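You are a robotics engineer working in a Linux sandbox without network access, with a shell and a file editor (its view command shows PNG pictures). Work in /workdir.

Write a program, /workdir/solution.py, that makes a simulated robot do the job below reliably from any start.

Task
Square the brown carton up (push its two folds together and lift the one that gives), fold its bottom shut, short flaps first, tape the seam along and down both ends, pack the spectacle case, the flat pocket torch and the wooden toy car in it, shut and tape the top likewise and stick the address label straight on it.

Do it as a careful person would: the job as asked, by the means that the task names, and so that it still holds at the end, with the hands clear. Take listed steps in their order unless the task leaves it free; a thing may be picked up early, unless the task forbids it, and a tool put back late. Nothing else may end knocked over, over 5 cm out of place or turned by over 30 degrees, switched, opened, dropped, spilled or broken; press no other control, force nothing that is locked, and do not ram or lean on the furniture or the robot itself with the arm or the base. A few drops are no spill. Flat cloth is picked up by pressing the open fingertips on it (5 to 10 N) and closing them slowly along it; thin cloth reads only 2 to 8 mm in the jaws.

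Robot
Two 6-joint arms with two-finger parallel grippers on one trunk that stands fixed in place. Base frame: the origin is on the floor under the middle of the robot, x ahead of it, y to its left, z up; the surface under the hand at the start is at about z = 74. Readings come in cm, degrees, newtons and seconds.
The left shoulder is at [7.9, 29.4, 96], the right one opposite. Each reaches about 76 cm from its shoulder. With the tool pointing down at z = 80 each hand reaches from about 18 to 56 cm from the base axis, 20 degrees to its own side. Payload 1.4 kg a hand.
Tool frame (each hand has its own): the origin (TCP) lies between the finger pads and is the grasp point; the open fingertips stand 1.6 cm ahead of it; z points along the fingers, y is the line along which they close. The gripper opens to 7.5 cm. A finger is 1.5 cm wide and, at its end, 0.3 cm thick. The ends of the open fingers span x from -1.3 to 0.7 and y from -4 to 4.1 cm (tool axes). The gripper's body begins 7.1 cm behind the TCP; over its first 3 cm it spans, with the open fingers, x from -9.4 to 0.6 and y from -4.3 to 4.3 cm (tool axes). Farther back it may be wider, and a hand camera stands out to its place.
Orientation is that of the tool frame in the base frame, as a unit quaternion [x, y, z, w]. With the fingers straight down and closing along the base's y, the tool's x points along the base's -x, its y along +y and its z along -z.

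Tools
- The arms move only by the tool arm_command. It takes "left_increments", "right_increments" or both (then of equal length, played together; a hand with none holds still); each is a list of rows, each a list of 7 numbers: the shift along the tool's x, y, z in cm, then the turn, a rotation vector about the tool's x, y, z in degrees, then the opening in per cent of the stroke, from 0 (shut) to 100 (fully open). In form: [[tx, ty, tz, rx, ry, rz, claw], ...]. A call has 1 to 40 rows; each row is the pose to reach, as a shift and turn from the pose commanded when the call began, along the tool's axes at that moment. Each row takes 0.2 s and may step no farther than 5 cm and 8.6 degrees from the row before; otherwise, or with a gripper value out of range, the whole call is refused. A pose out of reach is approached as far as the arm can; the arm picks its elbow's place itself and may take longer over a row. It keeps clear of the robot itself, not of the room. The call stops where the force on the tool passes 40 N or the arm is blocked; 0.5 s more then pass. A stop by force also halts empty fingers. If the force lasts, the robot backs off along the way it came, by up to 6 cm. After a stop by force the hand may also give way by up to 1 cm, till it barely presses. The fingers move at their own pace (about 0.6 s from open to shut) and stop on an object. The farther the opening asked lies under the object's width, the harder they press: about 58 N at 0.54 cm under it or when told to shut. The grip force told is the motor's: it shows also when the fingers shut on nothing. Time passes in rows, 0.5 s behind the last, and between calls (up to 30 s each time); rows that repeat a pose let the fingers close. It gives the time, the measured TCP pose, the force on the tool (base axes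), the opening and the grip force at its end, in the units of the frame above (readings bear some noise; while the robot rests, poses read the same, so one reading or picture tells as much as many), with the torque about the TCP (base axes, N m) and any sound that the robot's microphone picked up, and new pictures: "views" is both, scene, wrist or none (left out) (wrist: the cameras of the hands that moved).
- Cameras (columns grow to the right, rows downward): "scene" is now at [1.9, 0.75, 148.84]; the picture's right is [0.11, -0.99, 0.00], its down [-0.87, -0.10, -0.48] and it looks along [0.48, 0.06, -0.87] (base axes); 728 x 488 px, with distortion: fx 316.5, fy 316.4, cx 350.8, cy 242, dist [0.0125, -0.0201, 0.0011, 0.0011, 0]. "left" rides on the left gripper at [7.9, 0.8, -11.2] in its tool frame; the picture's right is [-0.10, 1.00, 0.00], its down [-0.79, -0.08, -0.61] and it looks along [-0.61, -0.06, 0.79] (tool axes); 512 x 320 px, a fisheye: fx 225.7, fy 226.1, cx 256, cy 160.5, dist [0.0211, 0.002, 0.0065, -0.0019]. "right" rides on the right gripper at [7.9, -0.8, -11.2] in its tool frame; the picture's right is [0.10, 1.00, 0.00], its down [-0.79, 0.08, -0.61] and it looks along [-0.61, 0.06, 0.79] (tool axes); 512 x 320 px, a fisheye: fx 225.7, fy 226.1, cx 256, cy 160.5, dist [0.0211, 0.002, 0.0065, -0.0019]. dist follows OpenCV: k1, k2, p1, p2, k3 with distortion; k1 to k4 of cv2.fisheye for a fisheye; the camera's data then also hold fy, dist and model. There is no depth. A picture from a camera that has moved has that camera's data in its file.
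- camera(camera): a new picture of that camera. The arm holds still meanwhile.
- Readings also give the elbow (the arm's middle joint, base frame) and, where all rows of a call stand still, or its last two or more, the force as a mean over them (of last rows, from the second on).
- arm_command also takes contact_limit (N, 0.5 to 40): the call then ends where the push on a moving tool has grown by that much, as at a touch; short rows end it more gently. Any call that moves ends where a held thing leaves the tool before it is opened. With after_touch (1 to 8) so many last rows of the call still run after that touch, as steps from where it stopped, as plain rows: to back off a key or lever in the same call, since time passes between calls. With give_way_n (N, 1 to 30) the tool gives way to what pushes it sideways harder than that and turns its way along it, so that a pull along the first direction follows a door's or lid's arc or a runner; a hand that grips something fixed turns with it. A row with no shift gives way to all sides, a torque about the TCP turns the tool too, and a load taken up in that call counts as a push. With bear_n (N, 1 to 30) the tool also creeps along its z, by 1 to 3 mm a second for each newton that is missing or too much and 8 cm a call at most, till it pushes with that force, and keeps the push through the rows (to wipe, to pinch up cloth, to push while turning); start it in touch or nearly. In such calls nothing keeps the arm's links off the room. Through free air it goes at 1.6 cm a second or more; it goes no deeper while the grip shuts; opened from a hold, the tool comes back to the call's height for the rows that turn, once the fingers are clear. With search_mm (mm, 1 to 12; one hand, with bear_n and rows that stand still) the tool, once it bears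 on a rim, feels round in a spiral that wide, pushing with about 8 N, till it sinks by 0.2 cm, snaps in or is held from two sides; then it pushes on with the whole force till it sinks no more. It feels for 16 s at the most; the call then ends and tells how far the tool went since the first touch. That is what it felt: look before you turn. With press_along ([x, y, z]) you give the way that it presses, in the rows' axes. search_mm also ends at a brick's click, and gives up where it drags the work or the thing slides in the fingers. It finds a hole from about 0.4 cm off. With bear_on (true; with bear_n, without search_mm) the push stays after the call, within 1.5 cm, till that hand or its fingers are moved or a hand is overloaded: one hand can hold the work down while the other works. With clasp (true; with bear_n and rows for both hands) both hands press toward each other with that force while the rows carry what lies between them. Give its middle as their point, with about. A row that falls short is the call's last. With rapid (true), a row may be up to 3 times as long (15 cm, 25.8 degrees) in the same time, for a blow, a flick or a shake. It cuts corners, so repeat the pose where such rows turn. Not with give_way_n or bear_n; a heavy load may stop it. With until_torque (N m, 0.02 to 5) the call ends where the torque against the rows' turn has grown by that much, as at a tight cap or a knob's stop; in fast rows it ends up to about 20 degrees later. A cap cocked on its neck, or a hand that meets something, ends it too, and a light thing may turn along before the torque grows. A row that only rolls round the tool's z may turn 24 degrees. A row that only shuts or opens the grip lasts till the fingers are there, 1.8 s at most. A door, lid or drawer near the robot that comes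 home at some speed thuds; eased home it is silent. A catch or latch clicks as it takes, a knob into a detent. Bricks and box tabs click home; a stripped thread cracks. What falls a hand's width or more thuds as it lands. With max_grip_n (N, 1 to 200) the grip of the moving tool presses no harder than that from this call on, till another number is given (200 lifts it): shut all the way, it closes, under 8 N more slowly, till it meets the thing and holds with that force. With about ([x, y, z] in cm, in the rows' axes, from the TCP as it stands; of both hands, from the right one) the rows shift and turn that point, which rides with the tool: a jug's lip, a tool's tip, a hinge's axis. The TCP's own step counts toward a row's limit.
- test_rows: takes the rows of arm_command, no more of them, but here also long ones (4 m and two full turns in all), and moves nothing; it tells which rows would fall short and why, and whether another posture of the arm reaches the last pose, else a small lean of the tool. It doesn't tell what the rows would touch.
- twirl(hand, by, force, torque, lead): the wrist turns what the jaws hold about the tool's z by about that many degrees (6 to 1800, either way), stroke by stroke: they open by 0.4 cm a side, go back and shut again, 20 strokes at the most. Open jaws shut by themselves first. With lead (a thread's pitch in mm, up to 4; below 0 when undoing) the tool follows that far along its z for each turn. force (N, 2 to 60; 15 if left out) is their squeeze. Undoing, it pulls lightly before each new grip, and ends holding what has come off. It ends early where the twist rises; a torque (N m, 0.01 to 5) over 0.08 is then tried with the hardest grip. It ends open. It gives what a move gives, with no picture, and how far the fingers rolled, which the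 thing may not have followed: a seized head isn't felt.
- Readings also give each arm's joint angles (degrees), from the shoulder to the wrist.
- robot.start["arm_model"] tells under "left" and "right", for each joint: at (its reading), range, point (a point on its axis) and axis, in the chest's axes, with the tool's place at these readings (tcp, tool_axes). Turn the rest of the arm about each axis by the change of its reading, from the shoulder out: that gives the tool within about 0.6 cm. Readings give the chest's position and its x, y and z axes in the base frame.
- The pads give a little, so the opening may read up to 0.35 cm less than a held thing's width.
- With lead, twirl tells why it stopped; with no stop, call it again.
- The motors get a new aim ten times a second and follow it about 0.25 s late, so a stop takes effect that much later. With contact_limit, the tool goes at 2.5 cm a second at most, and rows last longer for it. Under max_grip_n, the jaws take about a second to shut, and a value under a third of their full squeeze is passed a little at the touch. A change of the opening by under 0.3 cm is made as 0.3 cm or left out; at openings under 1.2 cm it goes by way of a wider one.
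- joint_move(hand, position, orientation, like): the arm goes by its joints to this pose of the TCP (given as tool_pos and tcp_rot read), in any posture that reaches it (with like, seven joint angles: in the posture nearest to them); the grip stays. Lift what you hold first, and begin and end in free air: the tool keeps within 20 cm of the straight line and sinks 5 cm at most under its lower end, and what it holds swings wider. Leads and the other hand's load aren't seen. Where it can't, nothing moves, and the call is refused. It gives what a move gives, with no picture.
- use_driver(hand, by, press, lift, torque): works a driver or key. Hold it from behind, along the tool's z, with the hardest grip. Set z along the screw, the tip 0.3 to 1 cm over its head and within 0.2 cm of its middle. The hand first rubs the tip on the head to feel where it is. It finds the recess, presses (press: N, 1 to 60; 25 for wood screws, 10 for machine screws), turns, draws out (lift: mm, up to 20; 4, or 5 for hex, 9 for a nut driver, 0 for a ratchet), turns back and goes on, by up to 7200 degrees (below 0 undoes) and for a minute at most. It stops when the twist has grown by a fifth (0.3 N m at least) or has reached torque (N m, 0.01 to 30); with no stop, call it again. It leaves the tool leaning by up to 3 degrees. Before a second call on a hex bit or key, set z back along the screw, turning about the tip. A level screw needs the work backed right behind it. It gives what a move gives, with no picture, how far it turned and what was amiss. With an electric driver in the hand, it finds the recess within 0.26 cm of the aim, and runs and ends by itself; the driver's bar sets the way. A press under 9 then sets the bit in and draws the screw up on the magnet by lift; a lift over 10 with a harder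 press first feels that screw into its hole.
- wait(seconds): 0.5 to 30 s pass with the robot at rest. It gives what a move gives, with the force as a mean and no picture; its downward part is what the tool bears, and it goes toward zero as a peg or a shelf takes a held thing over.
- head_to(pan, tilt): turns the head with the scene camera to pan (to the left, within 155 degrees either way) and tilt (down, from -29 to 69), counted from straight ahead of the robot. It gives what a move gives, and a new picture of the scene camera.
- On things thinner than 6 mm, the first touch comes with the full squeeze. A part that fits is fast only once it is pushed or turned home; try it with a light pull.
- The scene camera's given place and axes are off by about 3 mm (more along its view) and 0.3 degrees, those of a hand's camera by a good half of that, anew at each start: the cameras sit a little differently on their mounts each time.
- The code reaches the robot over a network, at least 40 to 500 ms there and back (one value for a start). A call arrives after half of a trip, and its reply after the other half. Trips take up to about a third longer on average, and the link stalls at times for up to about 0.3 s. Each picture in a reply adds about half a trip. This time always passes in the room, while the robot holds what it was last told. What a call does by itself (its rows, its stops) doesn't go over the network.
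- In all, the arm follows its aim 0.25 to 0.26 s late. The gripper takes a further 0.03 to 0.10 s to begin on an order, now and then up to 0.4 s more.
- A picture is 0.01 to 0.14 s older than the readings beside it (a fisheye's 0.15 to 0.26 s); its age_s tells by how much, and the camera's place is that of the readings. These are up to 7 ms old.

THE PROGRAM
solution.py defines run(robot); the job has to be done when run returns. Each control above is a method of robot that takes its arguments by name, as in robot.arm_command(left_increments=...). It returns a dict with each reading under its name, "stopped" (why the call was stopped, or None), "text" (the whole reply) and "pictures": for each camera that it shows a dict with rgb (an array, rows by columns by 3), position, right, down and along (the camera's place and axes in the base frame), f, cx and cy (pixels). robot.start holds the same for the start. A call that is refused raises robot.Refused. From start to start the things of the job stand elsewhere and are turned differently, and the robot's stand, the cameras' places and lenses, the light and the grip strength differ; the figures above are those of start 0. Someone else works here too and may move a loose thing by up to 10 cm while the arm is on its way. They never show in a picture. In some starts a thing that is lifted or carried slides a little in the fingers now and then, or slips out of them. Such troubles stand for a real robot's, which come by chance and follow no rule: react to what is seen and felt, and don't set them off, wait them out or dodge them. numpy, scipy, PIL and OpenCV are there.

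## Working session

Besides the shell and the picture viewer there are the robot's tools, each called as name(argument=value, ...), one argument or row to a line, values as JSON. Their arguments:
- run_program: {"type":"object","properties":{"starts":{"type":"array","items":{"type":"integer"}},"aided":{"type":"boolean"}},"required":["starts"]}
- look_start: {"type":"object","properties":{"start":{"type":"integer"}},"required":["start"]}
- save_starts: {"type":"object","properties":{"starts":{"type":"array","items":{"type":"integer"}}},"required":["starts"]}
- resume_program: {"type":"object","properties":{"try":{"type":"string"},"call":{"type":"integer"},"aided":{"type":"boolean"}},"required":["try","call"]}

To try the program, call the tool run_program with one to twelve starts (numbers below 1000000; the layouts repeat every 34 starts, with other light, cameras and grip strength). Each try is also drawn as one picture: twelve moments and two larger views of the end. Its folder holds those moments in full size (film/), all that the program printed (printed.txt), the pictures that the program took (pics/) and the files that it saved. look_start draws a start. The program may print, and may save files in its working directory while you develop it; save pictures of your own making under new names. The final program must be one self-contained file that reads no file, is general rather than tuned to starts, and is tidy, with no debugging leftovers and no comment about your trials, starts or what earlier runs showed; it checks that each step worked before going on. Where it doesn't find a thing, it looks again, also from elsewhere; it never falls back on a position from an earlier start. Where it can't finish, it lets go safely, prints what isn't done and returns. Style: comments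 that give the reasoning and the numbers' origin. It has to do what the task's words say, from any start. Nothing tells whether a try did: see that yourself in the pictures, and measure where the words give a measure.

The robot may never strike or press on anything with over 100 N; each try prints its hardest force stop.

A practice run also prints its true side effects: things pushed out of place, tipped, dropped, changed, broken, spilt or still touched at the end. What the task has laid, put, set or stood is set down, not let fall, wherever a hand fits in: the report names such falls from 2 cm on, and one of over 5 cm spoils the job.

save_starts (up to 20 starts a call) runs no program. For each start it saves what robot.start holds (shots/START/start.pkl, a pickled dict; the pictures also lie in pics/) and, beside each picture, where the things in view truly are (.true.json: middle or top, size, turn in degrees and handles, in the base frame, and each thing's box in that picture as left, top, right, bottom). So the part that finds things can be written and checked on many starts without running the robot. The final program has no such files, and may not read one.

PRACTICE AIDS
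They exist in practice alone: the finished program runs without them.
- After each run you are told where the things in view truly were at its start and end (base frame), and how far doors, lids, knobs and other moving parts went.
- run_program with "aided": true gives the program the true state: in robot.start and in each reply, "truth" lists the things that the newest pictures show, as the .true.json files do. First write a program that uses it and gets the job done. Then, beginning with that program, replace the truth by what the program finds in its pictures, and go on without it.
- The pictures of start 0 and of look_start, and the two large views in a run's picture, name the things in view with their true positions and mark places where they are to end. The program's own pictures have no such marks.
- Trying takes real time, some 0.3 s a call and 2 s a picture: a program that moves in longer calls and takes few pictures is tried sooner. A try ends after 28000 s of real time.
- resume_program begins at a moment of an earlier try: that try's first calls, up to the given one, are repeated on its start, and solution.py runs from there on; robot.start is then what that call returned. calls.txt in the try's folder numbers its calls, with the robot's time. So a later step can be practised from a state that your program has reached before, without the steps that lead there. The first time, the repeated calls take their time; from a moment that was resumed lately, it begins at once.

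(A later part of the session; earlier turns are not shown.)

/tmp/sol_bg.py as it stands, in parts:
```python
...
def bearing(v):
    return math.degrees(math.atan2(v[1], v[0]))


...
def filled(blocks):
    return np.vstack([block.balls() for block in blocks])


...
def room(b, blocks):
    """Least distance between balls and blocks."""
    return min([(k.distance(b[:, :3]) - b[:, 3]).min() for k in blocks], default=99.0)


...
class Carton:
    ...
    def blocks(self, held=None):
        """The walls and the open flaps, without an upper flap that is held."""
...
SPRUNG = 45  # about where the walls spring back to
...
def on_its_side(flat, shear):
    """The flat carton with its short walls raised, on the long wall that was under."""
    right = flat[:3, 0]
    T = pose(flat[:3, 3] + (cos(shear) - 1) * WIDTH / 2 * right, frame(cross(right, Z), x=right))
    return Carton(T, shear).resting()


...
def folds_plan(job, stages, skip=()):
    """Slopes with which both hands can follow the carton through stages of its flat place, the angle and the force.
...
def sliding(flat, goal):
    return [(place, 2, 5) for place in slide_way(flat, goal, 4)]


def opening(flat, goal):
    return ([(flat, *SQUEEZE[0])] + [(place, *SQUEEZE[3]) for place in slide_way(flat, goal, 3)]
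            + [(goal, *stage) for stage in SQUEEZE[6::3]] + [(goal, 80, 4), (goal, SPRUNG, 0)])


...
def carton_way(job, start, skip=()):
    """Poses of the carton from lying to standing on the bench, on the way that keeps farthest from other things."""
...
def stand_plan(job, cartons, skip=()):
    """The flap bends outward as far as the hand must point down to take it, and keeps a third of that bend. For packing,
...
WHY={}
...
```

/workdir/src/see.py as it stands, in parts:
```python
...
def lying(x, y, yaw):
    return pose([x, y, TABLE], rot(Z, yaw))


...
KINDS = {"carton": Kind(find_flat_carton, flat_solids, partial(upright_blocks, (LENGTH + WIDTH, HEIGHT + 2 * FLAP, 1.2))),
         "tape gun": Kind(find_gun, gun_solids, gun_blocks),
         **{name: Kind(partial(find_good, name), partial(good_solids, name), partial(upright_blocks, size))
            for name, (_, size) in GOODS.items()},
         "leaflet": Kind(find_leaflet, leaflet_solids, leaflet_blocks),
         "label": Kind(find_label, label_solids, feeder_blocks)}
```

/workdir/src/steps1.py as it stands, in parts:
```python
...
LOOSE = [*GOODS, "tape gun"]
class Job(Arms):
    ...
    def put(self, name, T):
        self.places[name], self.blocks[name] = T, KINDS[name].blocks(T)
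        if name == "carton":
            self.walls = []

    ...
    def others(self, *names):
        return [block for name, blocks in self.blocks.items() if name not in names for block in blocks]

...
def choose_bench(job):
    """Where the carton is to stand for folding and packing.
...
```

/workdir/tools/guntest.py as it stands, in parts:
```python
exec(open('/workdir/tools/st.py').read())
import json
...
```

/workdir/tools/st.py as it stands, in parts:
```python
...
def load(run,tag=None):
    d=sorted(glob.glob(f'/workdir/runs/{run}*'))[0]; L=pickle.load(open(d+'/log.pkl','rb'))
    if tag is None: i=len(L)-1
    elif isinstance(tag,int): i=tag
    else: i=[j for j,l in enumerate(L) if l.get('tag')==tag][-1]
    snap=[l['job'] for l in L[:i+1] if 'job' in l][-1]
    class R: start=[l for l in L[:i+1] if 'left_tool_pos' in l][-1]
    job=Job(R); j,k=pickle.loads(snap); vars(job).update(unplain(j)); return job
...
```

```bash
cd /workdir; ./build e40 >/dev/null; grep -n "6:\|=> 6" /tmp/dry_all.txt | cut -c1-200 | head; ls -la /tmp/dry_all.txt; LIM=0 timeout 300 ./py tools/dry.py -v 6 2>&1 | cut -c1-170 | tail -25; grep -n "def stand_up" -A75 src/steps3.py
```

```text
1:0: cpu 47 46 -23 -57 moves 3 open 37 -19 -89 -> 41 -26 -130 | 1: cpu 31 46 -23 -57 moves 4 open 50 -17 -82 -> 50 -18 -100 | 2: cpu 134 46 -23 -57 moves 5 slid 44 -34 -120 open 44 -34 -119 -> 50 -34 
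3:take a long flap r q3@0 => 2:-0.2 10:-0.2 13:-0.2 16:-0.2 32:-0.2 
5:margin left tape_once => 5:-1.1 7:-1.1 8:-1.1 10:-1.1 11:-1.1 16:-1.1 24:-1.1 32:-1.1 
6:margin left off_flap => 5:-2.0 7:-2.0 8:-2.8 10:-2.0 11:-2.0 12:-3.6 16:-2.0 24:-2.0 (+1)
9:reach the carton's folds l own@2 r q3@6 => 6:-0.7 
10:stand the carton up l reach@9 => 6:-0.5 
20:margin left feel => 16:-1.6 
-rw-r--r-- 1 agent agent 3526 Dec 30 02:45 /tmp/dry_all.txt
6: t83 calls 57 cpu 38 bench 44 -24 -59 moves 1 open 36 -26 -94 -> 47 -30 -100
   == survey #2 t8 cpu0
   plan 1.8 move the wooden toy car () left [28. 15.]
   == moved wooden toy car #14 t34 cpu37
   plan -0.7 reach the carton's folds ((28, 50, 0, 3), (28, 0, 0, 3)) l own@2=0.9 r q3=74@6=2.6
   == square_up #51 t80 cpu38
   plan -22.7 stand the carton up (35, 7, -75, 6.2) l own@0=-5.3
   Trouble: found no way to stand the carton up
   FAILED Failed('found no way to stand the carton up') ['form_carton:3283', 'stand_up:2050']
411:def stand_up(job):
412-    """Takes the lying carton by its upper long flap and stands it on the bench. The left hand keeps hold."""
413-    if job.carton.axis[2] > 0.5:
414-        return
415-    cartons = carton_way(job, job.carton)
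416-    plan = feasible(stand_plan(job, cartons), "stand the carton up")
417-    grasp_flap(job, "left", OPEN, plan.way[:3], 6 * (job.carton.lower is not None))
418-    try:
419-        job.move("left", *plan.way[4:], step=1.5, turn=4, hold=1)
420-    except Stopped:
421-        # It has come to lie or to stand somewhere on its way.
422-        job.blocks["carton"] += cartons[-1].hull()
423-        job.jaws("left", 3.5)
424-        job.back_off("left")
425-        job.park(*HANDS)
426-        guesses = cartons[0], cartons[-1], cartons[-1].moved(yaw=-25), cartons[0].moved(yaw=25)
427-        if not job.carton.soft:
428-            see_which(job, *guesses)
429-        elif not any(job.see_carton(guess, 15) for guess in guesses):
430-            raise Failed("lost sight of the carton")
431-        raise Missed("the carton slips out of the fingers")
432-    # If the pinch is nearer to the flap's edge than meant, the hand now bears on the carton.
433-    job.move("left", shifted(job.aim["left"], max(0, (job.at("left") - job.aim["left"])[2, 3]) * Z))
434-    job.put_carton(cartons[-1].folded(1, -0.35 * plan.choice[0]))
435-
436-
437-LONG_FLAP = {"left": 1, "right": 3}  # the far one and the near one
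438-TIPPED = 4  # a crease is stiffer than the carton is heavy, so one pinch holds it about so many degrees off upright
439-SPREAD = -38  # a long flap that is bent out so far springs back to about -17 degrees
440-
441-
442-def off_flap(job, hand, k):
443-    """Opens a pinch and leaves over the flap's edge."""
444-    job.jaws(hand, 3.5)
445-    job.move(hand, shifted(job.aim[hand], 5.5 * job.carton.hinge(k)[:3, 2]))
446-
447-
448-@again_if_missed
449-def take_long_flap(job, hand, cartons):
450-    """A hand takes its long flap from above, on its own half, with a grip that it can keep through these poses of the
451-    carton. If the other hand holds its flap, it is taken to go along."""
452-    k, mate, cartons = LONG_FLAP[hand], other(hand), [job.carton] * 2 + cartons
453-    mates = job.pinching(mate) and job.shapes(mate, holding(job, mate, cartons))
454-
455-    def way(*choice):
456-        held = [c.hinge(k) @ pinch(*choice) for c in cartons]
457-        return [shifted(held[0], 5 * Z)] + held[1:]
458-
459-    plan = feasible(job.choose(hand, way, [(4, 6, 8), range(-75, 46, 15), (1, -1)], skip=["carton"], mates=mates,
460-                               opening=[OPEN] * 2 + [2] * (len(cartons) - 2), work=[c.blocks() for c in cartons],
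461-                               cost=lambda along, slant, flip: 0.1 * (8 - along) + 0.01 * abs(slant + 15)), "take a long flap")
462-    grasp_flap(job, hand, OPEN, plan.way[:2])
463-
464-
465-def holding(job, hand, cartons, k=None):
466-    """The poses of a hand that keeps its pinch on a long flap through these poses of the carton."""
467-    k = k or LONG_FLAP[hand]
468-    return [carton.hinge(k) @ inv(job.carton.hinge(k)) @ job.aim[hand] for carton in cartons]
469-
470-
471-def take_both_flaps(job, cartons):
472-    """The left hand keeps the pinch that it has, if that will do."""
473-    if job.pinching("left") and job.rate("left", holding(job, "left", cartons), 1, ["carton"]) < 0:
474-        take_long_flap(job, "right", cartons[:0])
475-        off_flap(job, "left", 1)
476-    for hand in HANDS:
477-        if not job.pinching(hand):
478-            take_long_flap(job, hand, cartons)
479-
480-
481-def lead_by_flaps(job, cartons, **options):
482-    job.glide(**{hand: holding(job, hand, cartons) for hand in HANDS}, step=1, **options)
483-    job.put_carton(cartons[-1])
484-
485-
486-def off_both_flaps(job):
```

```bash
cd /workdir && sed -n 1,410p src/steps3.py | sed -n '150,410p'; head -30 runs/092_start210/printed.txt | cut -c1-170
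```

```text
        for self.flat in [self.flat] * (up > 0) + slide_way(self.flat, goal):
            self.job.put("carton", self.flat)
            self.hold(force)
        self.height = {h: z - up for h, z in self.height.items()}


def leave_folds(job, flat):
    """Outward and up. Far out, or next to the feeder, the hands come nearer as they rise."""
    def way(hand, out, nearer):
        return [shifted(job.at(hand), out * OUTWARD[hand] * flat[:3, 0] + up * (Z - nearer * X)) for up in (1.5, 4, 7)]

    job.glide(**{h: job.choose(h, partial(way, h), [(3, 1.5), (0, 0.3, 0.7)], lambda out, nearer: 0.5 * (3 - out) + nearer,
                               opening=0, skip=["carton"]).way for h in HANDS})


def slide_way(flat, goal, count=0):
    return [blend(flat, goal, t) for t in np.linspace(0, 1, count or 1 + steps(flat, goal, 2.5, 5))]


def sliding(flat, goal):
    return [(place, 2, 5) for place in slide_way(flat, goal, 4)]


def opening(flat, goal):
    return ([(flat, *SQUEEZE[0])] + [(place, *SQUEEZE[3]) for place in slide_way(flat, goal, 3)]
            + [(goal, *stage) for stage in SQUEEZE[6::3]] + [(goal, 80, 4), (goal, SPRUNG, 0)])


def slide_carton(job, goal):
    """Slides the flat carton between the finger ends, which just clear the table."""
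    plan = feasible(folds_plan(job, sliding(job.places["carton"], goal)), "slide the carton")
    squeeze = Squeeze(job, plan, (0.35, 0.6))
    squeeze.carry(goal, 3.5, 0)
    squeeze.level(0)


def open_carton(job, goal, height, harder):
    """Squeezes the two folds together and lifts the right one on its arc. Once the folds have opened a little they are
    grooves that hold the finger ends, and the carton can be carried by them to where it is wanted next."""
    flat = job.places["carton"]
    squeeze = Squeeze(job, feasible(folds_plan(job, opening(flat, goal)), "reach the carton's folds"), (0.15, height))
    limit = min(31, *[hardest(hand, flat, slope) for hand, slope in squeeze.slopes.items()])
    stages = [(angle, min(limit, force * harder)) for angle, force in SQUEEZE]
    for share in (0.3, 0.55, 0.8, 1):
        squeeze.hold(share * stages[0][1])
    squeeze.follow(stages[:4], step=1)
    if differ(flat, goal, 1, 3):
        squeeze.carry(goal, stages[3][1], 1.0)
    squeeze.follow(stages[3:7], step=1)
    # At 50 degrees, a carton that has come up flat keeps the hands 3.7 cm farther apart.
    if squeeze.slack() < -1.5:
        return squeeze.follow([(35, 6), (20, 6), (7, 6), (2, 5), (2, 0)], step=1)
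    squeeze.follow(SQUEEZE[7:], step=1)
    job.call("wait", seconds=8)
    squeeze.follow([(90, 3), (75, 2)], step=1.5)
    # The wall may come to rest early, so the right finger leaves the arc before it could bear down on it.
    for stage in (60, 1), (SPRUNG, 0):
        squeeze.outside["right"] += 1.2
        squeeze.follow([stage], step=1.5, contact_limit=15)


def choose_places(job):
    """Where to leave the opened carton for standing it up, and whether to slide it there before opening it.

    The nearer it has to lie to the robot, the more it must be turned to the left hand, which takes it by a flap.
    The loose things are taken to be away, and the room that all this takes is reserved.
    """
    def goals():
        yield flat
        grid = [lying(x, y, yaw) for x, y, yaw in itertools.product(range(35, 51, 3), range(-34, -1, 4), range(-130, -69, 10))
                if yaw < -100 + 4 * (x - 39)]
        good = lying(48, -20, -85), lying(41, -30, -120)
        yield from sorted(grid, key=lambda T: min((0.6 * vec(*gap(T, flat)) + gap(T, G)) @ vec(1, 0.3) for G in good))
        # In a tight spot, the best place of the grid is improved by small steps.
        for step in [sign * step for step in np.diag([1, 2, 4]) for sign in (1, -1)] * 3:
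            if best[1] is not None and best[0] < 0:
                yield lying(*vec(*best[1][:2, 3], bearing(best[1][:3, 0])) + step)

    flat, fixed, best = job.places["carton"], job.others("carton", *LOOSE), (-99, None)
    for goal in goals():
        free = 2 if goal is flat else room(filled(KINDS["carton"].blocks(goal)), fixed)
        if free < max(0.3, best[0] + 0.7):
            continue
        cartons = carton_way(job, on_its_side(goal, SPRUNG), LOOSE)
        stand = stand_plan(job, cartons, LOOSE)
        for slide in (False, True)[:1 + (goal is not flat)]:
            score, ways = min(free - 0.7, stand.score + 0.5), [("left", stand.way)]
            for stages in [opening(goal, goal), sliding(flat, goal)] if slide else [opening(flat, goal)]:
                if score > best[0]:
                    plan = folds_plan(job, stages, LOOSE)
                    score, ways = min(score, plan.score + 1 - 0.6 * slide), ways + list((plan.way or {}).items())
            if score > best[0]:
                best = (score, goal, slide, cartons, ways)
            if best[0] > 0.8:
                break
        if best[0] > 0.8:
            break
    if best[1] is None:
        raise Failed("found no place to open the carton")
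    _, goal, slide, cartons, ways = best
    swept = [KINDS["carton"].blocks(T) for T in slide_way(flat, goal)] + [carton.blocks() for carton in cartons]
    job.reserve(np.vstack([*map(filled, swept), *(b for hand, way in ways for b in job.shapes(hand, way, 0))]))
    return goal, slide


def has_opened(job):
    """Looks whether the carton is a lying tube or still flat."""
    flat = job.places["carton"]
    if job.see_carton(on_its_side(flat, 25), shear=23) and job.carton.shear > 18:
        return True
    job.put("carton", flat)
    job.search("carton")
    return False


def square_up(job):
    """If the carton stays flat, the right hand meets its fold higher next time and squeezes harder. If it slides over the
    fold, it meets it lower. The two steps differ, so that no height comes twice."""
    height, harder, planned_for = 1.1, 1.1, None
    for _ in range(16):
        if planned_for is None or differ(job.places["carton"], planned_for, 1, 3):
            planned_for, (goal, slide) = job.places["carton"], choose_places(job)
        if make_room(job):
            continue
        try:
            if slide:
                slide_carton(job, goal)
            else:
                open_carton(job, goal, height, harder)
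                height, harder = height + 0.11, min(1.3, harder + 0.1)
        except Missed:
            job.search("carton", *LOOSE)
            continue
        except Stopped:
            height = max(0.7, height - 0.15)
        leave_folds(job, job.places["carton"])
        if has_opened(job):
            return job.reserve()
    raise Failed("the carton did not open")


def see_again(job, shear=0, tilt=0):
    if not job.see_carton(job.carton, shear, tilt):
        raise Failed("lost sight of the carton")
    return job.carton


def still_there(job, shear=0):
    before = job.carton
    return not differ(see_again(job, shear).T, before.T, 1.5, 5)


def again_if_missed(step):
    """Repeats a step if the carton turns out to be elsewhere before the hand has done anything to it."""
    def repeated(job, *args):
        for _ in range(4):
            try:
                return step(job, *args)
            except Missed:
                pass
        return step(job, *args)
    return repeated


def arrive(job, hand, opening, way, shear=0):
    """Brings a hand to the beginning of a way. The last centimetres are in line with it, as far as there is room, for the
    fingers' wide sides hang lower than their ends."""
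    job.opening[hand] = opening
    back = unit(way[0][:3, 3] - way[1][:3, 3])
    rate = partial(job.rate, hand, opening=opening, skip=["carton"], work=[job.walls], mates=[job.body(other(hand))])
    leads = [shifted(way[0], by * back) for by in (6, 4.5, 3, 1.5, 0)]
    job.travel(hand, next(T for T in leads if rate([T]) >= min(1.5, rate(leads[-1:]))))
    job.move(hand, way[0], step=2)
    if not still_there(job, shear):
        raise Missed("the carton does not stay in place")


def grasp_flap(job, hand, opening, way, shear=0):
    """The way's second pose has the jaws round the flap. They shut halfway before they follow the rest of it."""
    arrive(job, hand, opening, way, shear)
    around, *rest = [job.ahead(hand, T) for T in way[1:]]
    job.move(hand, around, step=1.5)
    if rest:
        job.jaws(hand, opening / 2)
        job.move(hand, *rest, step=1.5)
    job.jaws(hand, 0)
    for _ in range(2):
        if job.width(hand) > 1:
            # The hand is deeper than it reads, and a finger has caught the next flap too.
            job.jaws(hand, job.width(hand) + 0.8)
            job.move(hand, shifted(job.aim[hand], unit(way[0][:3, 3] - way[1][:3, 3])), step=1)
            job.jaws(hand, 0)
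    if not job.pinching(hand):
        job.jaws(hand, opening)
        job.move(hand, *way[-2::-1])
        before = job.carton
        moved = see_again(job, 15 * before.soft).T @ inv(before.T)
        job.missed = [moved @ T for T in job.missed + way[-1:]]
        raise Missed("cannot get hold of a flap")
    job.missed.clear()


def pinch(along, slant, flip, reach=5.8):
    """The hand on a flap, in the flap's frame. With a slant of 90 it comes along the crease."""
    return pose([along, 0, reach], frame(vec(sin(slant), 0, -cos(slant)), y=flip * Y))


def at_bench(job, carton, shear):
    """The carton on the bench. However it is sheared, its far wall is in the same place."""
    carton = carton.but(T=job.bench, shear=shear)
    return carton.moved((job.bench[:3, 1] - carton.across) * WIDTH / 2).resting()


def carton_way(job, start, skip=()):
    """Poses of the carton from lying to standing on the bench, on the way that keeps farthest from other things."""
    goal = at_bench(job, start, start.shear)
    yaw = wrap(bearing(goal.seam) - bearing(start.seam))
    upright = pose(start.middle, goal.moved(yaw=-yaw).T[:3, :3])

    def way(lift, late_shift, late_turn):
        found = []
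        for t in np.linspace(0, 1, 9):
            carton = start.but(T=blend(start.T, upright, min(1, 1.15 * t)))
            carton = carton.moved((goal.middle - start.middle) * t ** late_shift, yaw * t ** late_turn)
            found.append(carton.resting(lift * min(1, 5 * t, 4 * (1 - t))))
        return found

    best = (-99, None)
    for choice in itertools.product((3, 5.5), (0.6, 1, 2), (0.6, 1, 2)):
        cartons = way(*choice)
        free = room(np.vstack([filled(c.blocks()) for c in cartons[1:-1]]), job.others("carton", *skip) + TRUNK)
        best = max(best, (free, cartons), key=lambda entry: entry[0])
        if free > 1.5:
            break
    return best[1]


def stand_plan(job, cartons, skip=()):
    """The flap bends outward as far as the hand must point down to take it, and keeps a third of that bend. For packing,
    that is room for the wrist.

    The lower finger keeps a centimetre more from the short flap beside it: rising under that, it would shear the tube flat.
    """
    start = cartons[0]

    def way(bend, along, slant, reach):
        grip = pinch(along, slant, -1, reach)
        held = [c.hinge(1, -bend * max(0.35, 1 - i / 3)) @ grip for i, c in enumerate(cartons)]
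        level = pose((start.hinge(1, 0) @ grip)[:3, 3], held[0][:3, :3])
        # The tilted jaws have the lower finger farther out, and that is the one that must not miss the flap.
        return [shifted(level, (10.8 - reach) * start.axis), shifted(level, -2.5 * sin(bend) * start.axis), held[0]] + held

    beside = [Block(start.hinge(2) @ pose(FLAP / 2 * Z), (WIDTH, CARD + 2, FLAP + 2))]
    work = [start.blocks() + beside] * 2 + [start.blocks(held=1) + beside] * 2 + [c.blocks(held=1) for c in cartons[1:]]
    return job.choose("left", way, [range(5, 36, 10), range(1, 8), range(-75, -29, 5), (6.2, 7)], work=work,
                      opening=[OPEN, OPEN, 4] + [1] * len(cartons), skip=["carton", *skip], enough=2.0,
                      cost=lambda bend, along, slant, reach: 0.02 * (bend if start.lower else 25 - min(bend, 25))
                      + 0.08 * max(0, bend - 25) + 0.03 * along + reach - 6.2)


@again_if_missed
== survey #3 t8 cpu1
  plan -1.6 reach the carton's folds ((28, 40, 0, 0), (28, 10, 0, 0)) l label@7=-1.0 r q3=72@6=3.1
#40 t85 l [ 49.  -15.2  76.9] e [0.  0.3 0.7] 7 F [-5.  0.  4.] w 0.0 stopped in row 14 (left hand): the force on the tool passed its limit at 48 N (the reading stopped i
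#40 t85 r [ 46.1 -36.2  92.2] e [-0.3 -2.8  0.1] 1 F [-3.  0.  0.] w 0.0 stopped in row 14 (left hand): the force on the tool passed its limit at 48 N (the reading stoppe
   seen [ 46.  -32.7  79.3] -102 38 moved [-1.1  0.6] err [-0.2 -0.1 -0. ] 0 true shear [37.4] tilt 0
== square_up #42 t87 cpu65
  plan -1.2 stand the carton up (35, 7, -60, 6.2) l own@0=0.5
   seen [ 46.  -32.7  79.3] -102 38 moved [ 0. -0.] err [-0.2 -0.1 -0. ] 0 true shear [37.4] tilt 0
== stand_up #53 t114 cpu66
   seen [ 43.1 -18.7  87.5] -60 49 moved [-0.4 -2.1] err [-0.1  0.2  0.2] 0 true shear [49.4] tilt 93
   seen [ 42.3 -17.5  87. ] -60 50 moved [-0.7  0.6] err [-0.7  0.9 -0.5] -2 true shear [49.4] tilt 92
   seen [ 42.5 -17.6  87. ] -60 50 moved [ 0.2 -0.2] err [-0.5  0.7 -0.5] -2 true shear [49.4] tilt 92
   seen [ 44.5 -24.4  87. ] -60 91 moved [ 0.5 -0.9] err [-0.1 -0.1 -0. ] 0 true shear [89.6] tilt 90
== set_square #70 t157 cpu69
== moved tape gun #86 t186 cpu71
   seen [ 44.5 -24.4  87. ] -60 91 moved [-0.  0.] err [-0.1 -0.1 -0. ] 0 true shear [89.6] tilt 90
== bend_short_flap #96 t212 cpu71
   seen [ 44.8 -24.7  87. ] -57 87 moved [ 0.3 -0.3] err [ 0.1 -0.1 -0. ] 0 true shear [85.7] tilt 90
   seen [ 44.8 -24.7  87. ] -57 87 moved [-0.  0.] err [ 0.1 -0.1 -0. ] 0 true shear [85.7] tilt 90
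   short flap 0 101 4
== iron_short_flap #103 t237 cpu72
   seen [ 44.4 -24.   87. ] -58 90 moved [-0.4  0.7] err [ 0.  -0.2 -0. ] 0 true shear [87.6] tilt 90
   seen [ 44.3 -24.1  87. ] -58 90 moved [-0.  -0.1] err [ 0.  -0.3 -0. ] 0 true shear [87.6] tilt 90
== bend_short_flap #114 t266 cpu73
   seen [ 44.1 -23.2  87. ] -57 89 moved [-0.3  0.8] err [-0.1  0.2 -0. ] -1 true shear [88.6] tilt 90
   seen [ 44.1 -23.2  87. ] -56 89 moved [-0. -0.] err [-0.1  0.1 -0. ] 0 true shear [88.6] tilt 90
   short flap 2 120 1
== iron_short_flap #122 t294 cpu74
   seen [ 43.7 -22.6  87. ] -56 90 moved [-0.4  0.6] err [ 0.  -0.3 -0. ] 0 true shear [88.2] tilt 90
   seen [ 43.7 -22.4  87. ] -57 90 moved [-0.   0.1] err [-0.1 -0.  -0. ] -1 true shear [88.2] tilt 90
```

```bash
cd /workdir && sed -n 1,80p tools/dry.py | cut -c1-220; sed -n 1,30p src/steps3.py
```

```text
# offline run of solution.py with a perfect robot and perception: ./py tools/dry.py [-v] layouts...
import sys,pickle,glob,os,copy,time,io,contextlib,numpy as np
from scipy.spatial.transform import Rotation as Rot
F=pickle.load(open('/workdir/view/found.pkl','rb')); src=open('/workdir/solution.py').read()
st0=pickle.load(open(glob.glob('/workdir/runs/040_start0/log.pkl')[0],'rb'))[0]
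NAMES={'carton':'brown carton','tape gun':'blue tape gun','leaflet':'carton leaflet','label':'address label'}
def one(n):
    g={}; exec(src,g); g['DRY']=True; g['VERBOSE']='-vv' in sys.argv
    class R:
        class Refused(Exception): pass
        def __init__(s): s.s={k:v for k,v in st0.items() if k not in('pictures','truth')}; s.s['text']=''; s.s['stopped']=None; s.start=dict(s.s); s.calls=0; s.shut={}
        def arm_command(s,**k):
            job=g['JOB'][0]; s.calls+=1
            for h in('left','right'):
                rows=k.get(h+'_increments')
                if rows:
                    r=rows[-1]; T=job.aim[h]@g['pose'](r[:3],g['from_rotvec'](r[3:6])); m=len(rows); last=np.eye(4)
                    for row in rows:
                        M=g['pose'](row[:3],g['from_rotvec'](row[3:6])); d,a=g['gap'](last,M); last=M; assert d<=5 and a<=8.6,(d,a)
                    s.s[h+'_tool_pos']=list(T[:3,3]); s.s[h+'_tcp_rot']=list(Rot.from_matrix(T[:3,:3]).as_quat())
                    f=sys._getframe(); w=0.0
                    while f:
                        if f.f_code.co_name=='take': w=sum(f.f_locals['widths'])/2
                        if f.f_code.co_name=='take_label': w=.03
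                        if f.f_code.co_name=='grasp_flap': w=.3
                        f=f.f_back
                    s.s[h+'_grip_width']=r[6]*.075 if r[6] else (s.s[h+'_grip_width'] if s.shut.get(h) else w); s.shut[h]=not r[6]
            s.s['t']+=m*.2+.8; return dict(s.s)
        def __getattr__(s,n): return lambda **k:dict(s.s)
    J=g['Job']; slid=[]; _sl=g['slide_carton']
    g['slide_carton']=lambda job,goal:(_sl(job,goal),slid.append(goal))
    def look(s,*a,**k): s.outline=F[n]['outline']; s.robot.calls+=1
    def find(s,name,sight):
        if name not in s.places: s.put(name,slid[-1] if name=='carton' and slid else F[n][NAMES.get(name,name)])
        return True
    def see_carton(s,guess,*a,**k):
        if k.get('shear')==23:
            if not opened: return None
            guess=g['on_its_side'](s.places['carton'],46)
        s.put_carton(guess); return guess
    opened=[]; _oc=g['open_carton']; g['open_carton']=lambda job,goal,*a:(opened.append((job.places['carton'],goal)),_oc(job,goal,*a))
    J.look,J.find,J.see_carton=look,find,see_carton
    if 'dry_patch' in g: g['dry_patch']()
    r=R(); out=io.StringIO(); t=time.time()
    with contextlib.redirect_stdout(out): g['run'](r)
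    lines=out.getvalue().split('\n')
    if not any(a.startswith('-v') for a in sys.argv):
        lim=float(os.environ.get('LIM',0.3))
        lines=[l for l in lines if l.startswith(('FAILED','  !!')) or l.startswith('  plan') and float(l.split()[1])<lim]
    b=g['JOB'][0].bench
    return f"{n}: t{r.s['t']:.0f} calls {r.calls} cpu {time.time()-t:.0f} bench {b[0,3]:.0f} {b[1,3]:.0f} {g['bearing'](b[:3,0]):.0f} moves {out.getvalue().count('== moved')}"+''.join(f" slid {T[0,3]:.0f} {T[1,3]:.0f} {g
os.chdir('/tmp')
ns=[int(a) for a in sys.argv[1:] if a[0]!='-'] or range(34)
from multiprocessing import Pool
import re,collections
agg=collections.OrderedDict(); heads=[]
with Pool(2) as p:
    for n,o in zip(ns,p.imap(one,ns)):
        if any(a.startswith('-v') for a in sys.argv): print(o,flush=True); continue
        L=o.split('\n'); heads.append(re.sub(r' calls \d+| bench| t\d+','',L[0]))
        for l in L[1:]:
            l=l.strip()
            if l.startswith('plan'): w=l.split(); key=' '.join(w[2:]).split(' (')[0]+' '+' '.join(re.findall(r'[lr] [a-zA-Z0-9/ =-]+@\d+',l.split(')')[-1])); key=re.sub(r'=-?\d+','',key); v=w[1]
            elif l.startswith('!!'): w=l.split(); key='margin '+w[3]+' '+w[-1]; v=w[4]
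            else: key=l.split(" ['")[0][:90]+' '+l.split(" ['")[-1][-50:]; v=''
            agg.setdefault(key,[]).append(f'{n}:{v}' if v else str(n))
if '-h' in sys.argv: print(' | '.join(heads))
for k,v in agg.items(): print(k,'=>',' '.join(v[:8]),f'(+{len(v)-8})' if len(v)>8 else '')


# ---------------------------------------------------------------- forming the carton
# Angle of the short walls and the squeeze (N) at it, which falls as the walls get a lever. Past 100 degrees a wall
# would meet the left hand.
SQUEEZE = [(2, 24), (4, 24), (7, 23), (15, 16), (22, 12), (35, 8), (50, 6), (70, 4), (90, 4), (102, 4)]
SPRUNG = 45  # about where the walls spring back to
OUTWARD = {"left": -1, "right": 1}


def on_its_side(flat, shear):
    """The flat carton with its short walls raised, on the long wall that was under."""
    right = flat[:3, 0]
    T = pose(flat[:3, 3] + (cos(shear) - 1) * WIDTH / 2 * right, frame(cross(right, Z), x=right))
    return Carton(T, shear).resting()


def at_fold(hand, flat, slope, angle=2, force=0.0, outside=0.0, height=0.7):
    """The closed finger ends against a fold, pressing toward the other one. The right fold rises with the angle.

    The hand's slope is its tilt away from the carton, its lean toward the robot, a half turn or none, and how much nearer
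    to the robot than the fold's middle it is. A leaning hand rolls, so that the lowest corner of its finger ends leads.
    """
    tilt, lean, roll, nearer = slope
    out = OUTWARD[hand] * flat[:3, 0]
    middle = flat[:3, 3] - nearer * flat[:3, 1] + height * Z
    p = middle + ((LENGTH + WIDTH) / 2 + outside) * out
    push = -force * cos(angle / 2) * out
    if hand == "right":
        p = p + WIDTH * (out * (cos(angle) - cos(2)) + Z * (sin(angle) - sin(2)))
```

```bash
cd /workdir && cat > /tmp/v.py <<'E'
exec(open('/workdir/tools/st.py').read())
F=pickle.load(open('/workdir/view/found.pkl','rb'))
job=load('092_start210',3)
NAMES={'carton':'brown carton','tape gun':'blue tape gun','leaflet':'carton leaflet','label':'address label'}
for n in KINDS: print(n,job.places[n][:2,3],round(bearing(job.places[n][:3,0])),F[6][NAMES.get(n,n)][:2,3],round(bearing(F[6][NAMES.get(n,n)][:3,0])))
for n in KINDS: job.put(n,F[6][NAMES.get(n,n)])
job.bench=choose_bench(job); flat=job.places['carton']; fixed=job.others('carton',*LOOSE)
out=[]
for x,y,yaw in itertools.product(range(38,54,3),range(-42,-25,4),range(-130,-89,10)):
    goal=lying(x,y,yaw); free=room(filled(KINDS['carton'].blocks(goal)),fixed)
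    if free<-1: continue
    st=stand_plan(job,carton_way(job,on_its_side(goal,SPRUNG),LOOSE),LOOSE)
    if st.score<-4: continue
    a=folds_plan(job,opening(flat,goal),LOOSE).score; b=min(folds_plan(job,opening(goal,goal),LOOSE).score,folds_plan(job,sliding(flat,goal),LOOSE).score)
    print(x,y,yaw,'free %.1f stand %.1f open %.1f slide %.1f'%(free,st.score,a,b),WHY[id(st.way)][1],flush=True)
E
timeout 400 ./py /tmp/v.py | cut -c1-220
```

```text
carton [ 35.2 -26.1] -94 [ 36.1 -26.2] -94
tape gun [ 61.6 -70.4] 22 [ 62.4 -70.4] 22
spectacle case [40.  21.1] 163 [41.  21.1] 163
wooden toy car [28.5  5.1] 79 [29.5  5.1] 81
flat pocket torch [39.9  8.7] 146 [40.9  8.6] 146
leaflet [ 79.2 -42.1] 5 [ 80.2 -42.4] 5
label [58.3 -5.7] -4 [59.3 -5.8] -5
38 -42 -130 free 8.9 stand 0.3 open -99.0 slide -99.0 l work11/ball23@2=1.8
38 -42 -120 free 9.9 stand -1.6 open 0.6 slide 0.6 l work11/ball23@2=-0.9
38 -38 -130 free 8.5 stand 0.3 open -1.5 slide -1.3 l work11/ball23@2=1.8
38 -38 -120 free 9.5 stand -1.5 open 0.5 slide 0.4 l own@0=-0.0
38 -34 -130 free 8.1 stand 0.5 open -2.1 slide -2.5 l work12/ball29@1=2.0
38 -34 -120 free 9.2 stand -1.5 open -0.9 slide -0.6 l own@0=-0.0
38 -30 -130 free 6.6 stand 0.5 open -3.1 slide -3.1 l work12/ball29@1=2.0
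38 -30 -120 free 6.0 stand -1.5 open -0.7 slide -0.3 l own@0=-0.0
38 -26 -130 free 3.4 stand -0.4 open -8.4 slide -13.9 l work12/ball28@1=0.3
38 -26 -120 free 2.3 stand -1.5 open -1.5 slide -2.0 l own@0=-0.0
41 -42 -130 free 5.9 stand 0.5 open -99.0 slide -99.0 l own@0=0.8
41 -42 -120 free 6.9 stand 0.1 open -0.7 slide -1.5 l work12/ball29@1=0.8
41 -42 -110 free 8.6 stand -1.7 open 0.8 slide 0.6 l own@0=0.0
41 -38 -130 free 5.5 stand 0.5 open -99.0 slide -99.0 l own@0=0.8
41 -38 -120 free 6.6 stand 0.2 open -0.9 slide -0.9 l reach@9=0.9
41 -38 -110 free 8.2 stand -1.7 open 0.2 slide 0.4 l own@0=0.0
41 -34 -130 free 5.1 stand 0.5 open -3.4 slide -3.4 l own@0=0.8
41 -34 -120 free 6.2 stand 0.2 open -1.7 slide -2.0 l own@0=1.7
41 -34 -110 free 7.3 stand -1.7 open 0.3 slide 0.4 l own@0=0.0
41 -30 -130 free 4.6 stand 0.5 open -3.7 slide -3.7 l own@0=0.8
41 -30 -120 free 4.3 stand 0.1 open -1.9 slide -1.9 l work12/ball29@1=0.8
41 -30 -110 free 3.5 stand -1.7 open 0.6 slide 0.7 l own@0=0.0
41 -26 -130 free 2.2 stand -0.1 open -3.7 slide -5.0 l work12/ball29@1=0.1
41 -26 -120 free 1.3 stand -0.4 open -1.8 slide -1.9 l work12/ball28@1=0.3
41 -26 -110 free -0.1 stand -1.7 open 0.6 slide 1.0 l own@0=0.0
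44 -42 -130 free 2.9 stand 0.9 open -99.0 slide -99.0 l reach@9=1.9
44 -42 -120 free 4.0 stand 0.3 open -99.0 slide -99.0 l reach@9=1.8
44 -42 -110 free 5.6 stand -0.5 open 0.6 slide 0.2 l own@0=0.2
44 -42 -100 free 7.9 stand -1.5 open 1.4 slide 1.0 l own@0=0.2
44 -38 -130 free 2.6 stand -0.2 open -99.0 slide -99.0 l work12/ball29@1=0.0
44 -38 -120 free 3.6 stand 0.2 open -2.2 slide -2.9 l work12/ball29@1=0.6
44 -38 -110 free 5.2 stand -0.2 open -0.9 slide -0.9 l own@0=0.4
44 -38 -100 free 7.6 stand -1.2 open 1.1 slide 1.1 l own@0=0.5
44 -34 -130 free 2.2 stand 0.7 open -99.0 slide -99.0 l reach@9=1.7
44 -34 -120 free 3.2 stand -0.1 open -2.6 slide -2.7 l reach@9=0.3
44 -34 -110 free 5.2 stand -0.3 open -1.6 slide -1.8 l own@0=0.4
44 -34 -100 free 5.2 stand -1.7 open 0.8 slide 1.1 l own@0=0.0
44 -30 -130 free 1.8 stand -1.1 open -4.0 slide -4.1 l work11/ball23@3=-0.0
44 -30 -120 free 2.9 stand -0.1 open -2.5 slide -2.5 l work12/ball29@1=0.1
44 -30 -110 free 2.3 stand -0.6 open -1.5 slide -1.5 l reach@9=0.0
44 -30 -100 free 1.2 stand -1.4 open 1.1 slide 1.1 l own@0=0.3
44 -26 -130 free -0.2 stand -1.1 open -4.0 slide -4.0 l work11/ball23@3=-0.0
44 -26 -120 free -0.1 stand -0.1 open -2.3 slide -2.3 l work12/ball29@1=0.1
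44 -26 -110 free -0.8 stand -0.4 open -1.4 slide -1.3 l work12/ball28@1=0.3
47 -42 -130 free 0.1 stand 0.6 open -99.0 slide -99.0 l reach@9=1.6
47 -42 -120 free 1.0 stand 0.7 open -99.0 slide -99.0 l own@0=1.7
47 -42 -110 free 2.6 stand 0.1 open -0.7 slide -1.5 l own@0=1.6
47 -42 -100 free 4.9 stand -0.9 open 0.6 slide 0.3 l reach@8=0.8
47 -42 -90 free 7.6 stand -3.0 open 0.9 slide 0.8 l own@0=-0.3
47 -38 -130 free -0.3 stand -0.1 open -99.0 slide -99.0 l work12/ball29@1=0.1
47 -38 -120 free 0.6 stand 0.6 open -99.0 slide -99.0 l reach@9=1.7
47 -38 -110 free 2.3 stand -0.3 open -2.1 slide -2.1 l work12/ball29@1=1.2
47 -38 -100 free 4.6 stand -0.5 open -0.5 slide -0.1 l reach@8=2.0
47 -38 -90 free 7.1 stand -1.5 open 1.4 slide 1.1 l own@0=0.2
47 -34 -130 free -0.6 stand 0.5 open -99.0 slide -99.0 l work12/ball29@1=0.7
47 -34 -120 free 0.3 stand -0.9 open -3.9 slide -3.9 l reach@8=0.6
47 -34 -110 free 2.5 stand -0.8 open -2.0 slide -2.2 l work12/ball29@1=0.7
47 -34 -100 free 4.6 stand -0.9 open -0.7 slide -0.5 l reach@8=-0.1
47 -34 -90 free 3.1 stand -2.1 open 1.2 slide 1.2 l work12/ball23@1=-0.1
47 -30 -130 free -0.9 stand -0.1 open -99.0 slide -99.0 l work12/ball29@1=0.1
47 -30 -120 free 1.7 stand -1.1 open -3.3 slide -3.3 l work11/ball23@3=-0.0
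47 -30 -110 free 1.9 stand -0.4 open -2.2 slide -2.2 l work12/ball28@1=0.3
47 -30 -100 free 1.0 stand -0.5 open -0.7 slide -0.2 l reach@9=0.2
47 -30 -90 free -0.8 stand -1.7 open 1.0 slide 1.0 l own@0=-0.0
47 -26 -130 free -0.5 stand -2.2 open -99.0 slide -99.0 l work12/ball29@1=-1.2
50 -42 -130 free 0.0 stand 0.5 open -99.0 slide -99.0 l reach@9=0.7
50 -42 -120 free -0.2 stand 0.6 open -99.0 slide -99.0 l work11/ball23@3=0.9
50 -42 -110 free -0.2 stand -0.1 open -99.0 slide -99.0 l own@0=0.1
50 -42 -100 free 1.9 stand -0.2 open -0.3 slide -0.4 l own@0=0.5
50 -42 -90 free 4.7 stand -2.1 open 0.9 slide 0.3 l own@0=0.4
50 -38 -130 free -0.3 stand -3.6 open -99.0 slide -99.0 l work11/ball23@3=-2.5
50 -38 -120 free 0.1 stand -0.1 open -99.0 slide -99.0 l work12/ball29@1=0.1
50 -38 -110 free -0.5 stand -0.1 open -2.8 slide -3.2 l work12/ball29@1=0.1
50 -38 -100 free 1.6 stand 0.1 open -1.7 slide -1.7 l work12/ball29@1=0.8
50 -38 -90 free 4.7 stand -1.4 open 0.6 slide 0.8 l own@0=1.1
50 -34 -130 free -0.6 stand -1.8 open -99.0 slide -99.0 l work12/ball29@1=-1.6
50 -34 -120 free -0.2 stand -2.2 open -99.0 slide -99.0 l work12/ball28@1=-0.7
50 -34 -110 free 0.7 stand -1.1 open -2.7 slide -3.0 l work11/ball23@3=-0.0
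50 -34 -100 free 2.3 stand -1.1 open -1.9 slide -2.0 l work11/ball23@3=-0.0
50 -34 -90 free 2.9 stand -1.8 open 0.4 slide 0.4 l work12/ball28@1=-1.2
50 -30 -130 free -0.8 stand -1.1 open -99.0 slide -99.0 l work11/ball23@3=-0.0
50 -30 -120 free -0.6 stand -0.2 open -4.8 slide -5.7 l work12/ball29@1=0.0
50 -30 -110 free 0.5 stand -1.1 open -3.1 slide -3.1 l work11/ball23@3=-0.0
50 -30 -100 free 0.3 stand -1.0 open -1.9 slide -1.9 l reach@8=0.4
53 -42 -130 free -0.1 stand -0.6 open -99.0 slide -99.0 l work11/ball23@3=0.5
53 -42 -120 free -0.5 stand 0.3 open -99.0 slide -99.0 l reach@8=0.6
53 -42 -110 free -0.6 stand -1.1 open -99.0 slide -99.0 l work11/ball23@3=-0.0
53 -42 -100 free -0.8 stand -1.3 open -1.5 slide -1.5 l reach@7=0.2
53 -42 -90 free 1.7 stand -2.8 open -0.4 slide -0.3 l work11/ball23@2=-1.3
53 -38 -130 free -0.4 stand 0.6 open -99.0 slide -99.0 l reach@9=0.8
53 -38 -110 free -0.2 stand -0.2 open -4.0 slide -4.5 l work12/ball29@1=0.0
53 -38 -100 free -0.2 stand -0.2 open -2.1 slide -2.4 l work12/ball29@1=0.0
53 -38 -90 free 1.7 stand -0.4 open -0.9 slide -0.7 l work12/ball28@1=0.3
53 -34 -130 free -0.7 stand -3.1 open -99.0 slide -99.0 l work11/ball23@3=-2.9
53 -34 -120 free -0.8 stand -3.0 open -99.0 slide -99.0 l work11/ball23@2=-1.3
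53 -34 -110 free -0.4 stand -3.0 open -4.0 slide -4.7 l work12/ball28@1=-2.3
53 -34 -100 free -0.2 stand -2.6 open -2.4 slide -2.4 l work11/ball23@3=-1.5
53 -34 -90 free 1.7 stand -1.8 open -1.7 slide -1.7 l work11/ball23@2=-0.3
53 -30 -120 free -0.7 stand -1.4 open -99.0 slide -99.0 l reach@9=-0.1
53 -30 -110 free -0.7 stand -2.2 open -4.2 slide -4.5 l work12/ball29@1=-1.2
53 -30 -100 free -0.3 stand -1.7 open -2.4 slide -2.4 l work11/ball23@3=-0.5
```

```bash
cd /workdir && grep -n "carton_way\|stand_plan" src/steps*.py
```

```text
src/steps3.py:233:        cartons = carton_way(job, on_its_side(goal, SPRUNG), LOOSE)
src/steps3.py:234:        stand = stand_plan(job, cartons, LOOSE)
src/steps3.py:363:def carton_way(job, start, skip=()):
src/steps3.py:387:def stand_plan(job, cartons, skip=()):
src/steps3.py:415:    cartons = carton_way(job, job.carton)
src/steps3.py:416:    plan = feasible(stand_plan(job, cartons), "stand the carton up")
src/steps5.py:36:    cartons = carton_way(job, carton, LOOSE)
src/steps5.py:41:    plan = stand_plan(job, carton_way(job, carton.moved(-1.5 * X), LOOSE), LOOSE)
src/steps5.py:69:    best = (stand_plan(job, carton_way(job, job.carton)).score + 0.7, job.carton)
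```

```bash
cd /workdir && sed -n 1,135p src/steps5.py
```

```text
# ---------------------------------------------------------------- turning over
# Between two finger ends the carton swings as on an axle. This point of the end walls is about level with its centre of
# mass and nearer, so that the carton comes to hang with its far wall down once it is lifted by 5.5 cm.
AXLE, LIFT = vec(0, -4.2, -1.6), 8.0
CLASP = 14  # N; the fingers hold on card with a seventh of their push, and the carton weighs 1 N


def laid_over(carton, shift, turn=90):
    """The carton after such a turn and a shift, seen from its open end."""
    T = turned(carton.T, carton.seam, -turn, apply(carton.T, AXLE)) @ pose(0 * Z, rot(X, 180))
    return Carton(T, carton.shear, carton.lower, carton.upper).moved(shift).resting()


def clasp_plan(job, shift, skip=()):
    """The hands only shift, for the carton slides out between finger ends that turn. They keep out of its swing, and
    touch it with a corner: a finger's end that lies flat on the wall would keep it from swinging."""
    carton = job.carton
    swing = Block(carton.T @ pose(AXLE + 4 * Z), (LENGTH + 2 * CARD, 28, 36))

    def way(hand, *slope):
        T, out = on_wall(carton, OUTWARD[hand] * X, AXLE, *slope), OUTWARD[hand] * carton.seam
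        held = [T, shifted(T, LIFT * Z), shifted(T, shift + 0.8 * Z)]
        if abs(T[:3, 0] @ out) > 0.36 and all(solve(hand, squeezing(hand, H, -CLASP * out))[1] > 2 for H in held):
            return [shifted(T, 3 * out), *held, shifted(held[-1], 4 * out + 2 * Z)]

    return choose_clasp(job, way, (0, 30, -30, -45, 60, -60, 150, -150, 180),
                        lambda pitch, inward, roll: 3 * max(0, 0.55 - abs(cos(roll)) * cos(inward)),
                        work=[[swing]] * 3 + [laid_over(carton, shift).blocks()] * 2, skip=["carton", *skip])


def rising(job, carton, floor=-99.0):
    """How well a lying carton can be stood up, were the loose things away, and balls round what that sweeps over.
    The carton may come to lie a little nearer to the robot than meant, where the left wrist meets the right shoulder."""
    cartons = carton_way(job, carton, LOOSE)
    spheres = np.vstack([filled(c.blocks()) for c in cartons[:-1]])
    score = min(room(spheres, job.others("carton", *LOOSE) + TRUNK) - 0.5, job.inside_edge([carton.middle]) - 7)
    if score <= floor:
        return score, spheres
    plan = stand_plan(job, carton_way(job, carton.moved(-1.5 * X), LOOSE), LOOSE)
    return min(score, plan.score + 0.5), np.vstack([spheres, *job.shapes("left", plan.way or [], 0)])


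def choose_lying_place(job, first=True):
    """How far to shift the carton so that it can be stood up again. Reserves the room."""
    best = (-99, None, None)
    for along, across in sorted(itertools.product((0, -4, 4, 8), (0, 4, 6, 8, 12)), key=lambda p: math.dist(p, (0, 7.1))):
        shift = along * job.carton.seam + across * job.carton.across
        score, spheres = rising(job, laid_over(job.carton, shift), best[0])
        if score > best[0]:
            plan = clasp_plan(job, shift, LOOSE)
            if plan.score > best[0]:
                swept = [b for hand, way in plan.way.items() for b in job.shapes(hand, way, 0)]
                best = (min(score, plan.score), shift, np.vstack([spheres, *swept]))
        if best[0] > 0.6:
            break
    if best[0] < 0 and differ(job.carton.T, job.carton.but(T=job.bench).resting().T, 2, 5) and first:
        slide_to(job, job.bench, 2, 5)
        return choose_lying_place(job, False)
    if best[1] is None:
        raise Failed("found no place to turn the carton over")
    job.reserve(best[2])
    return best[1]


def lay_ready(job):
    """Slides the lying carton to where it can be stood up, if it has come to lie badly."""
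    best = (stand_plan(job, carton_way(job, job.carton)).score + 0.7, job.carton)
    for x, y in sorted(itertools.product(range(43, 53, 3), range(-28, -11, 4)), key=lambda p: math.dist(p, (48, -19))):
        if best[0] < 0.2:
            carton = job.carton.moved(vec(x, y, 0) - job.carton.middle * (1, 1, 0), -58 - bearing(job.carton.seam))
            if room(filled(carton.hull()), job.others("carton")) > 1:
                best = max(best, (rising(job, carton, best[0])[0], carton), key=lambda entry: entry[0])
    slide_to(job, best[1].T, 2, 7)


def tail_share(sight, carton):
    """How much of the tape on the left end shows where it would be."""
    middle = vec(-LENGTH / 2 - CARD, 0, (1 if carton.upper is None else -1) * (HEIGHT / 2 - 1.8))
    return sight.mask("tape")[sight.draw([prism(carton.T @ pose(middle), oblong(0, 4), -1.8, 1.8)]) > 0].mean()


def see_which(job, *guesses):
    """Tells which way up the carton has come to rest. Its outlines are much alike, so the tape has the last word."""
    job.park(*HANDS)
    for head in HEAD_POSES[:3]:
        sight = job.look(head=head)
        fits = [job.fit_carton(sight, guess, 7.5) for guess in guesses]
        shares = [tail_share(sight, carton) if carton else 0 for carton in fits]
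        if TRACE: print("   which", shares)
        if max(shares) > 0.3:
            return job.put_carton(fits[np.argmax(shares)])
    raise Failed("lost sight of the carton")


def lay_over(job):
    """Lifts the carton between the hands till it has swung round, and lays it on its far wall."""
    shift = choose_lying_place(job)
    make_room(job)
    carton = job.carton
    try:
        carried = carry_clasped(job, feasible(clasp_plan(job, shift), "clasp the carton").way, CLASP)
    except Stopped:
        carried = True
        for hand in HANDS:
            job.back_off(hand)
    if carried:
        job.blocks["carton"] += laid_over(carton, shift).hull()
        see_which(job, carton.moved(shift), laid_over(carton, shift), laid_over(carton, shift, 180))
    job.reserve()


def turn_over(job):
    """A quarter turn between the hands, and another one by a flap."""
    for _ in range(6):
        if job.carton.upper is None:
            lay_over(job)
    if job.carton.upper is None:
        raise Failed("the carton did not swing over")
    if job.carton.axis[2] < 0.5:
        lay_ready(job)
    stand_up(job)
    if job.pinching("left"):
        steer(job, "left", tilt=TIPPED)
    else:
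        to_bench(job, 3, 7)
    spread_long_flaps(job)


# ---------------------------------------------------------------- packing
def in_carton(carton, along, across, height, tilt=0.0):
    """The hand pointing down into the carton with its camera toward the left end and its finger ends at that height over
    the bottom. It is 20.2 cm long, so it fits no other way. A tilt takes the finger ends toward the far wall."""
    p = carton.middle + along * carton.seam + across * carton.across + (height - HEIGHT / 2) * Z
```

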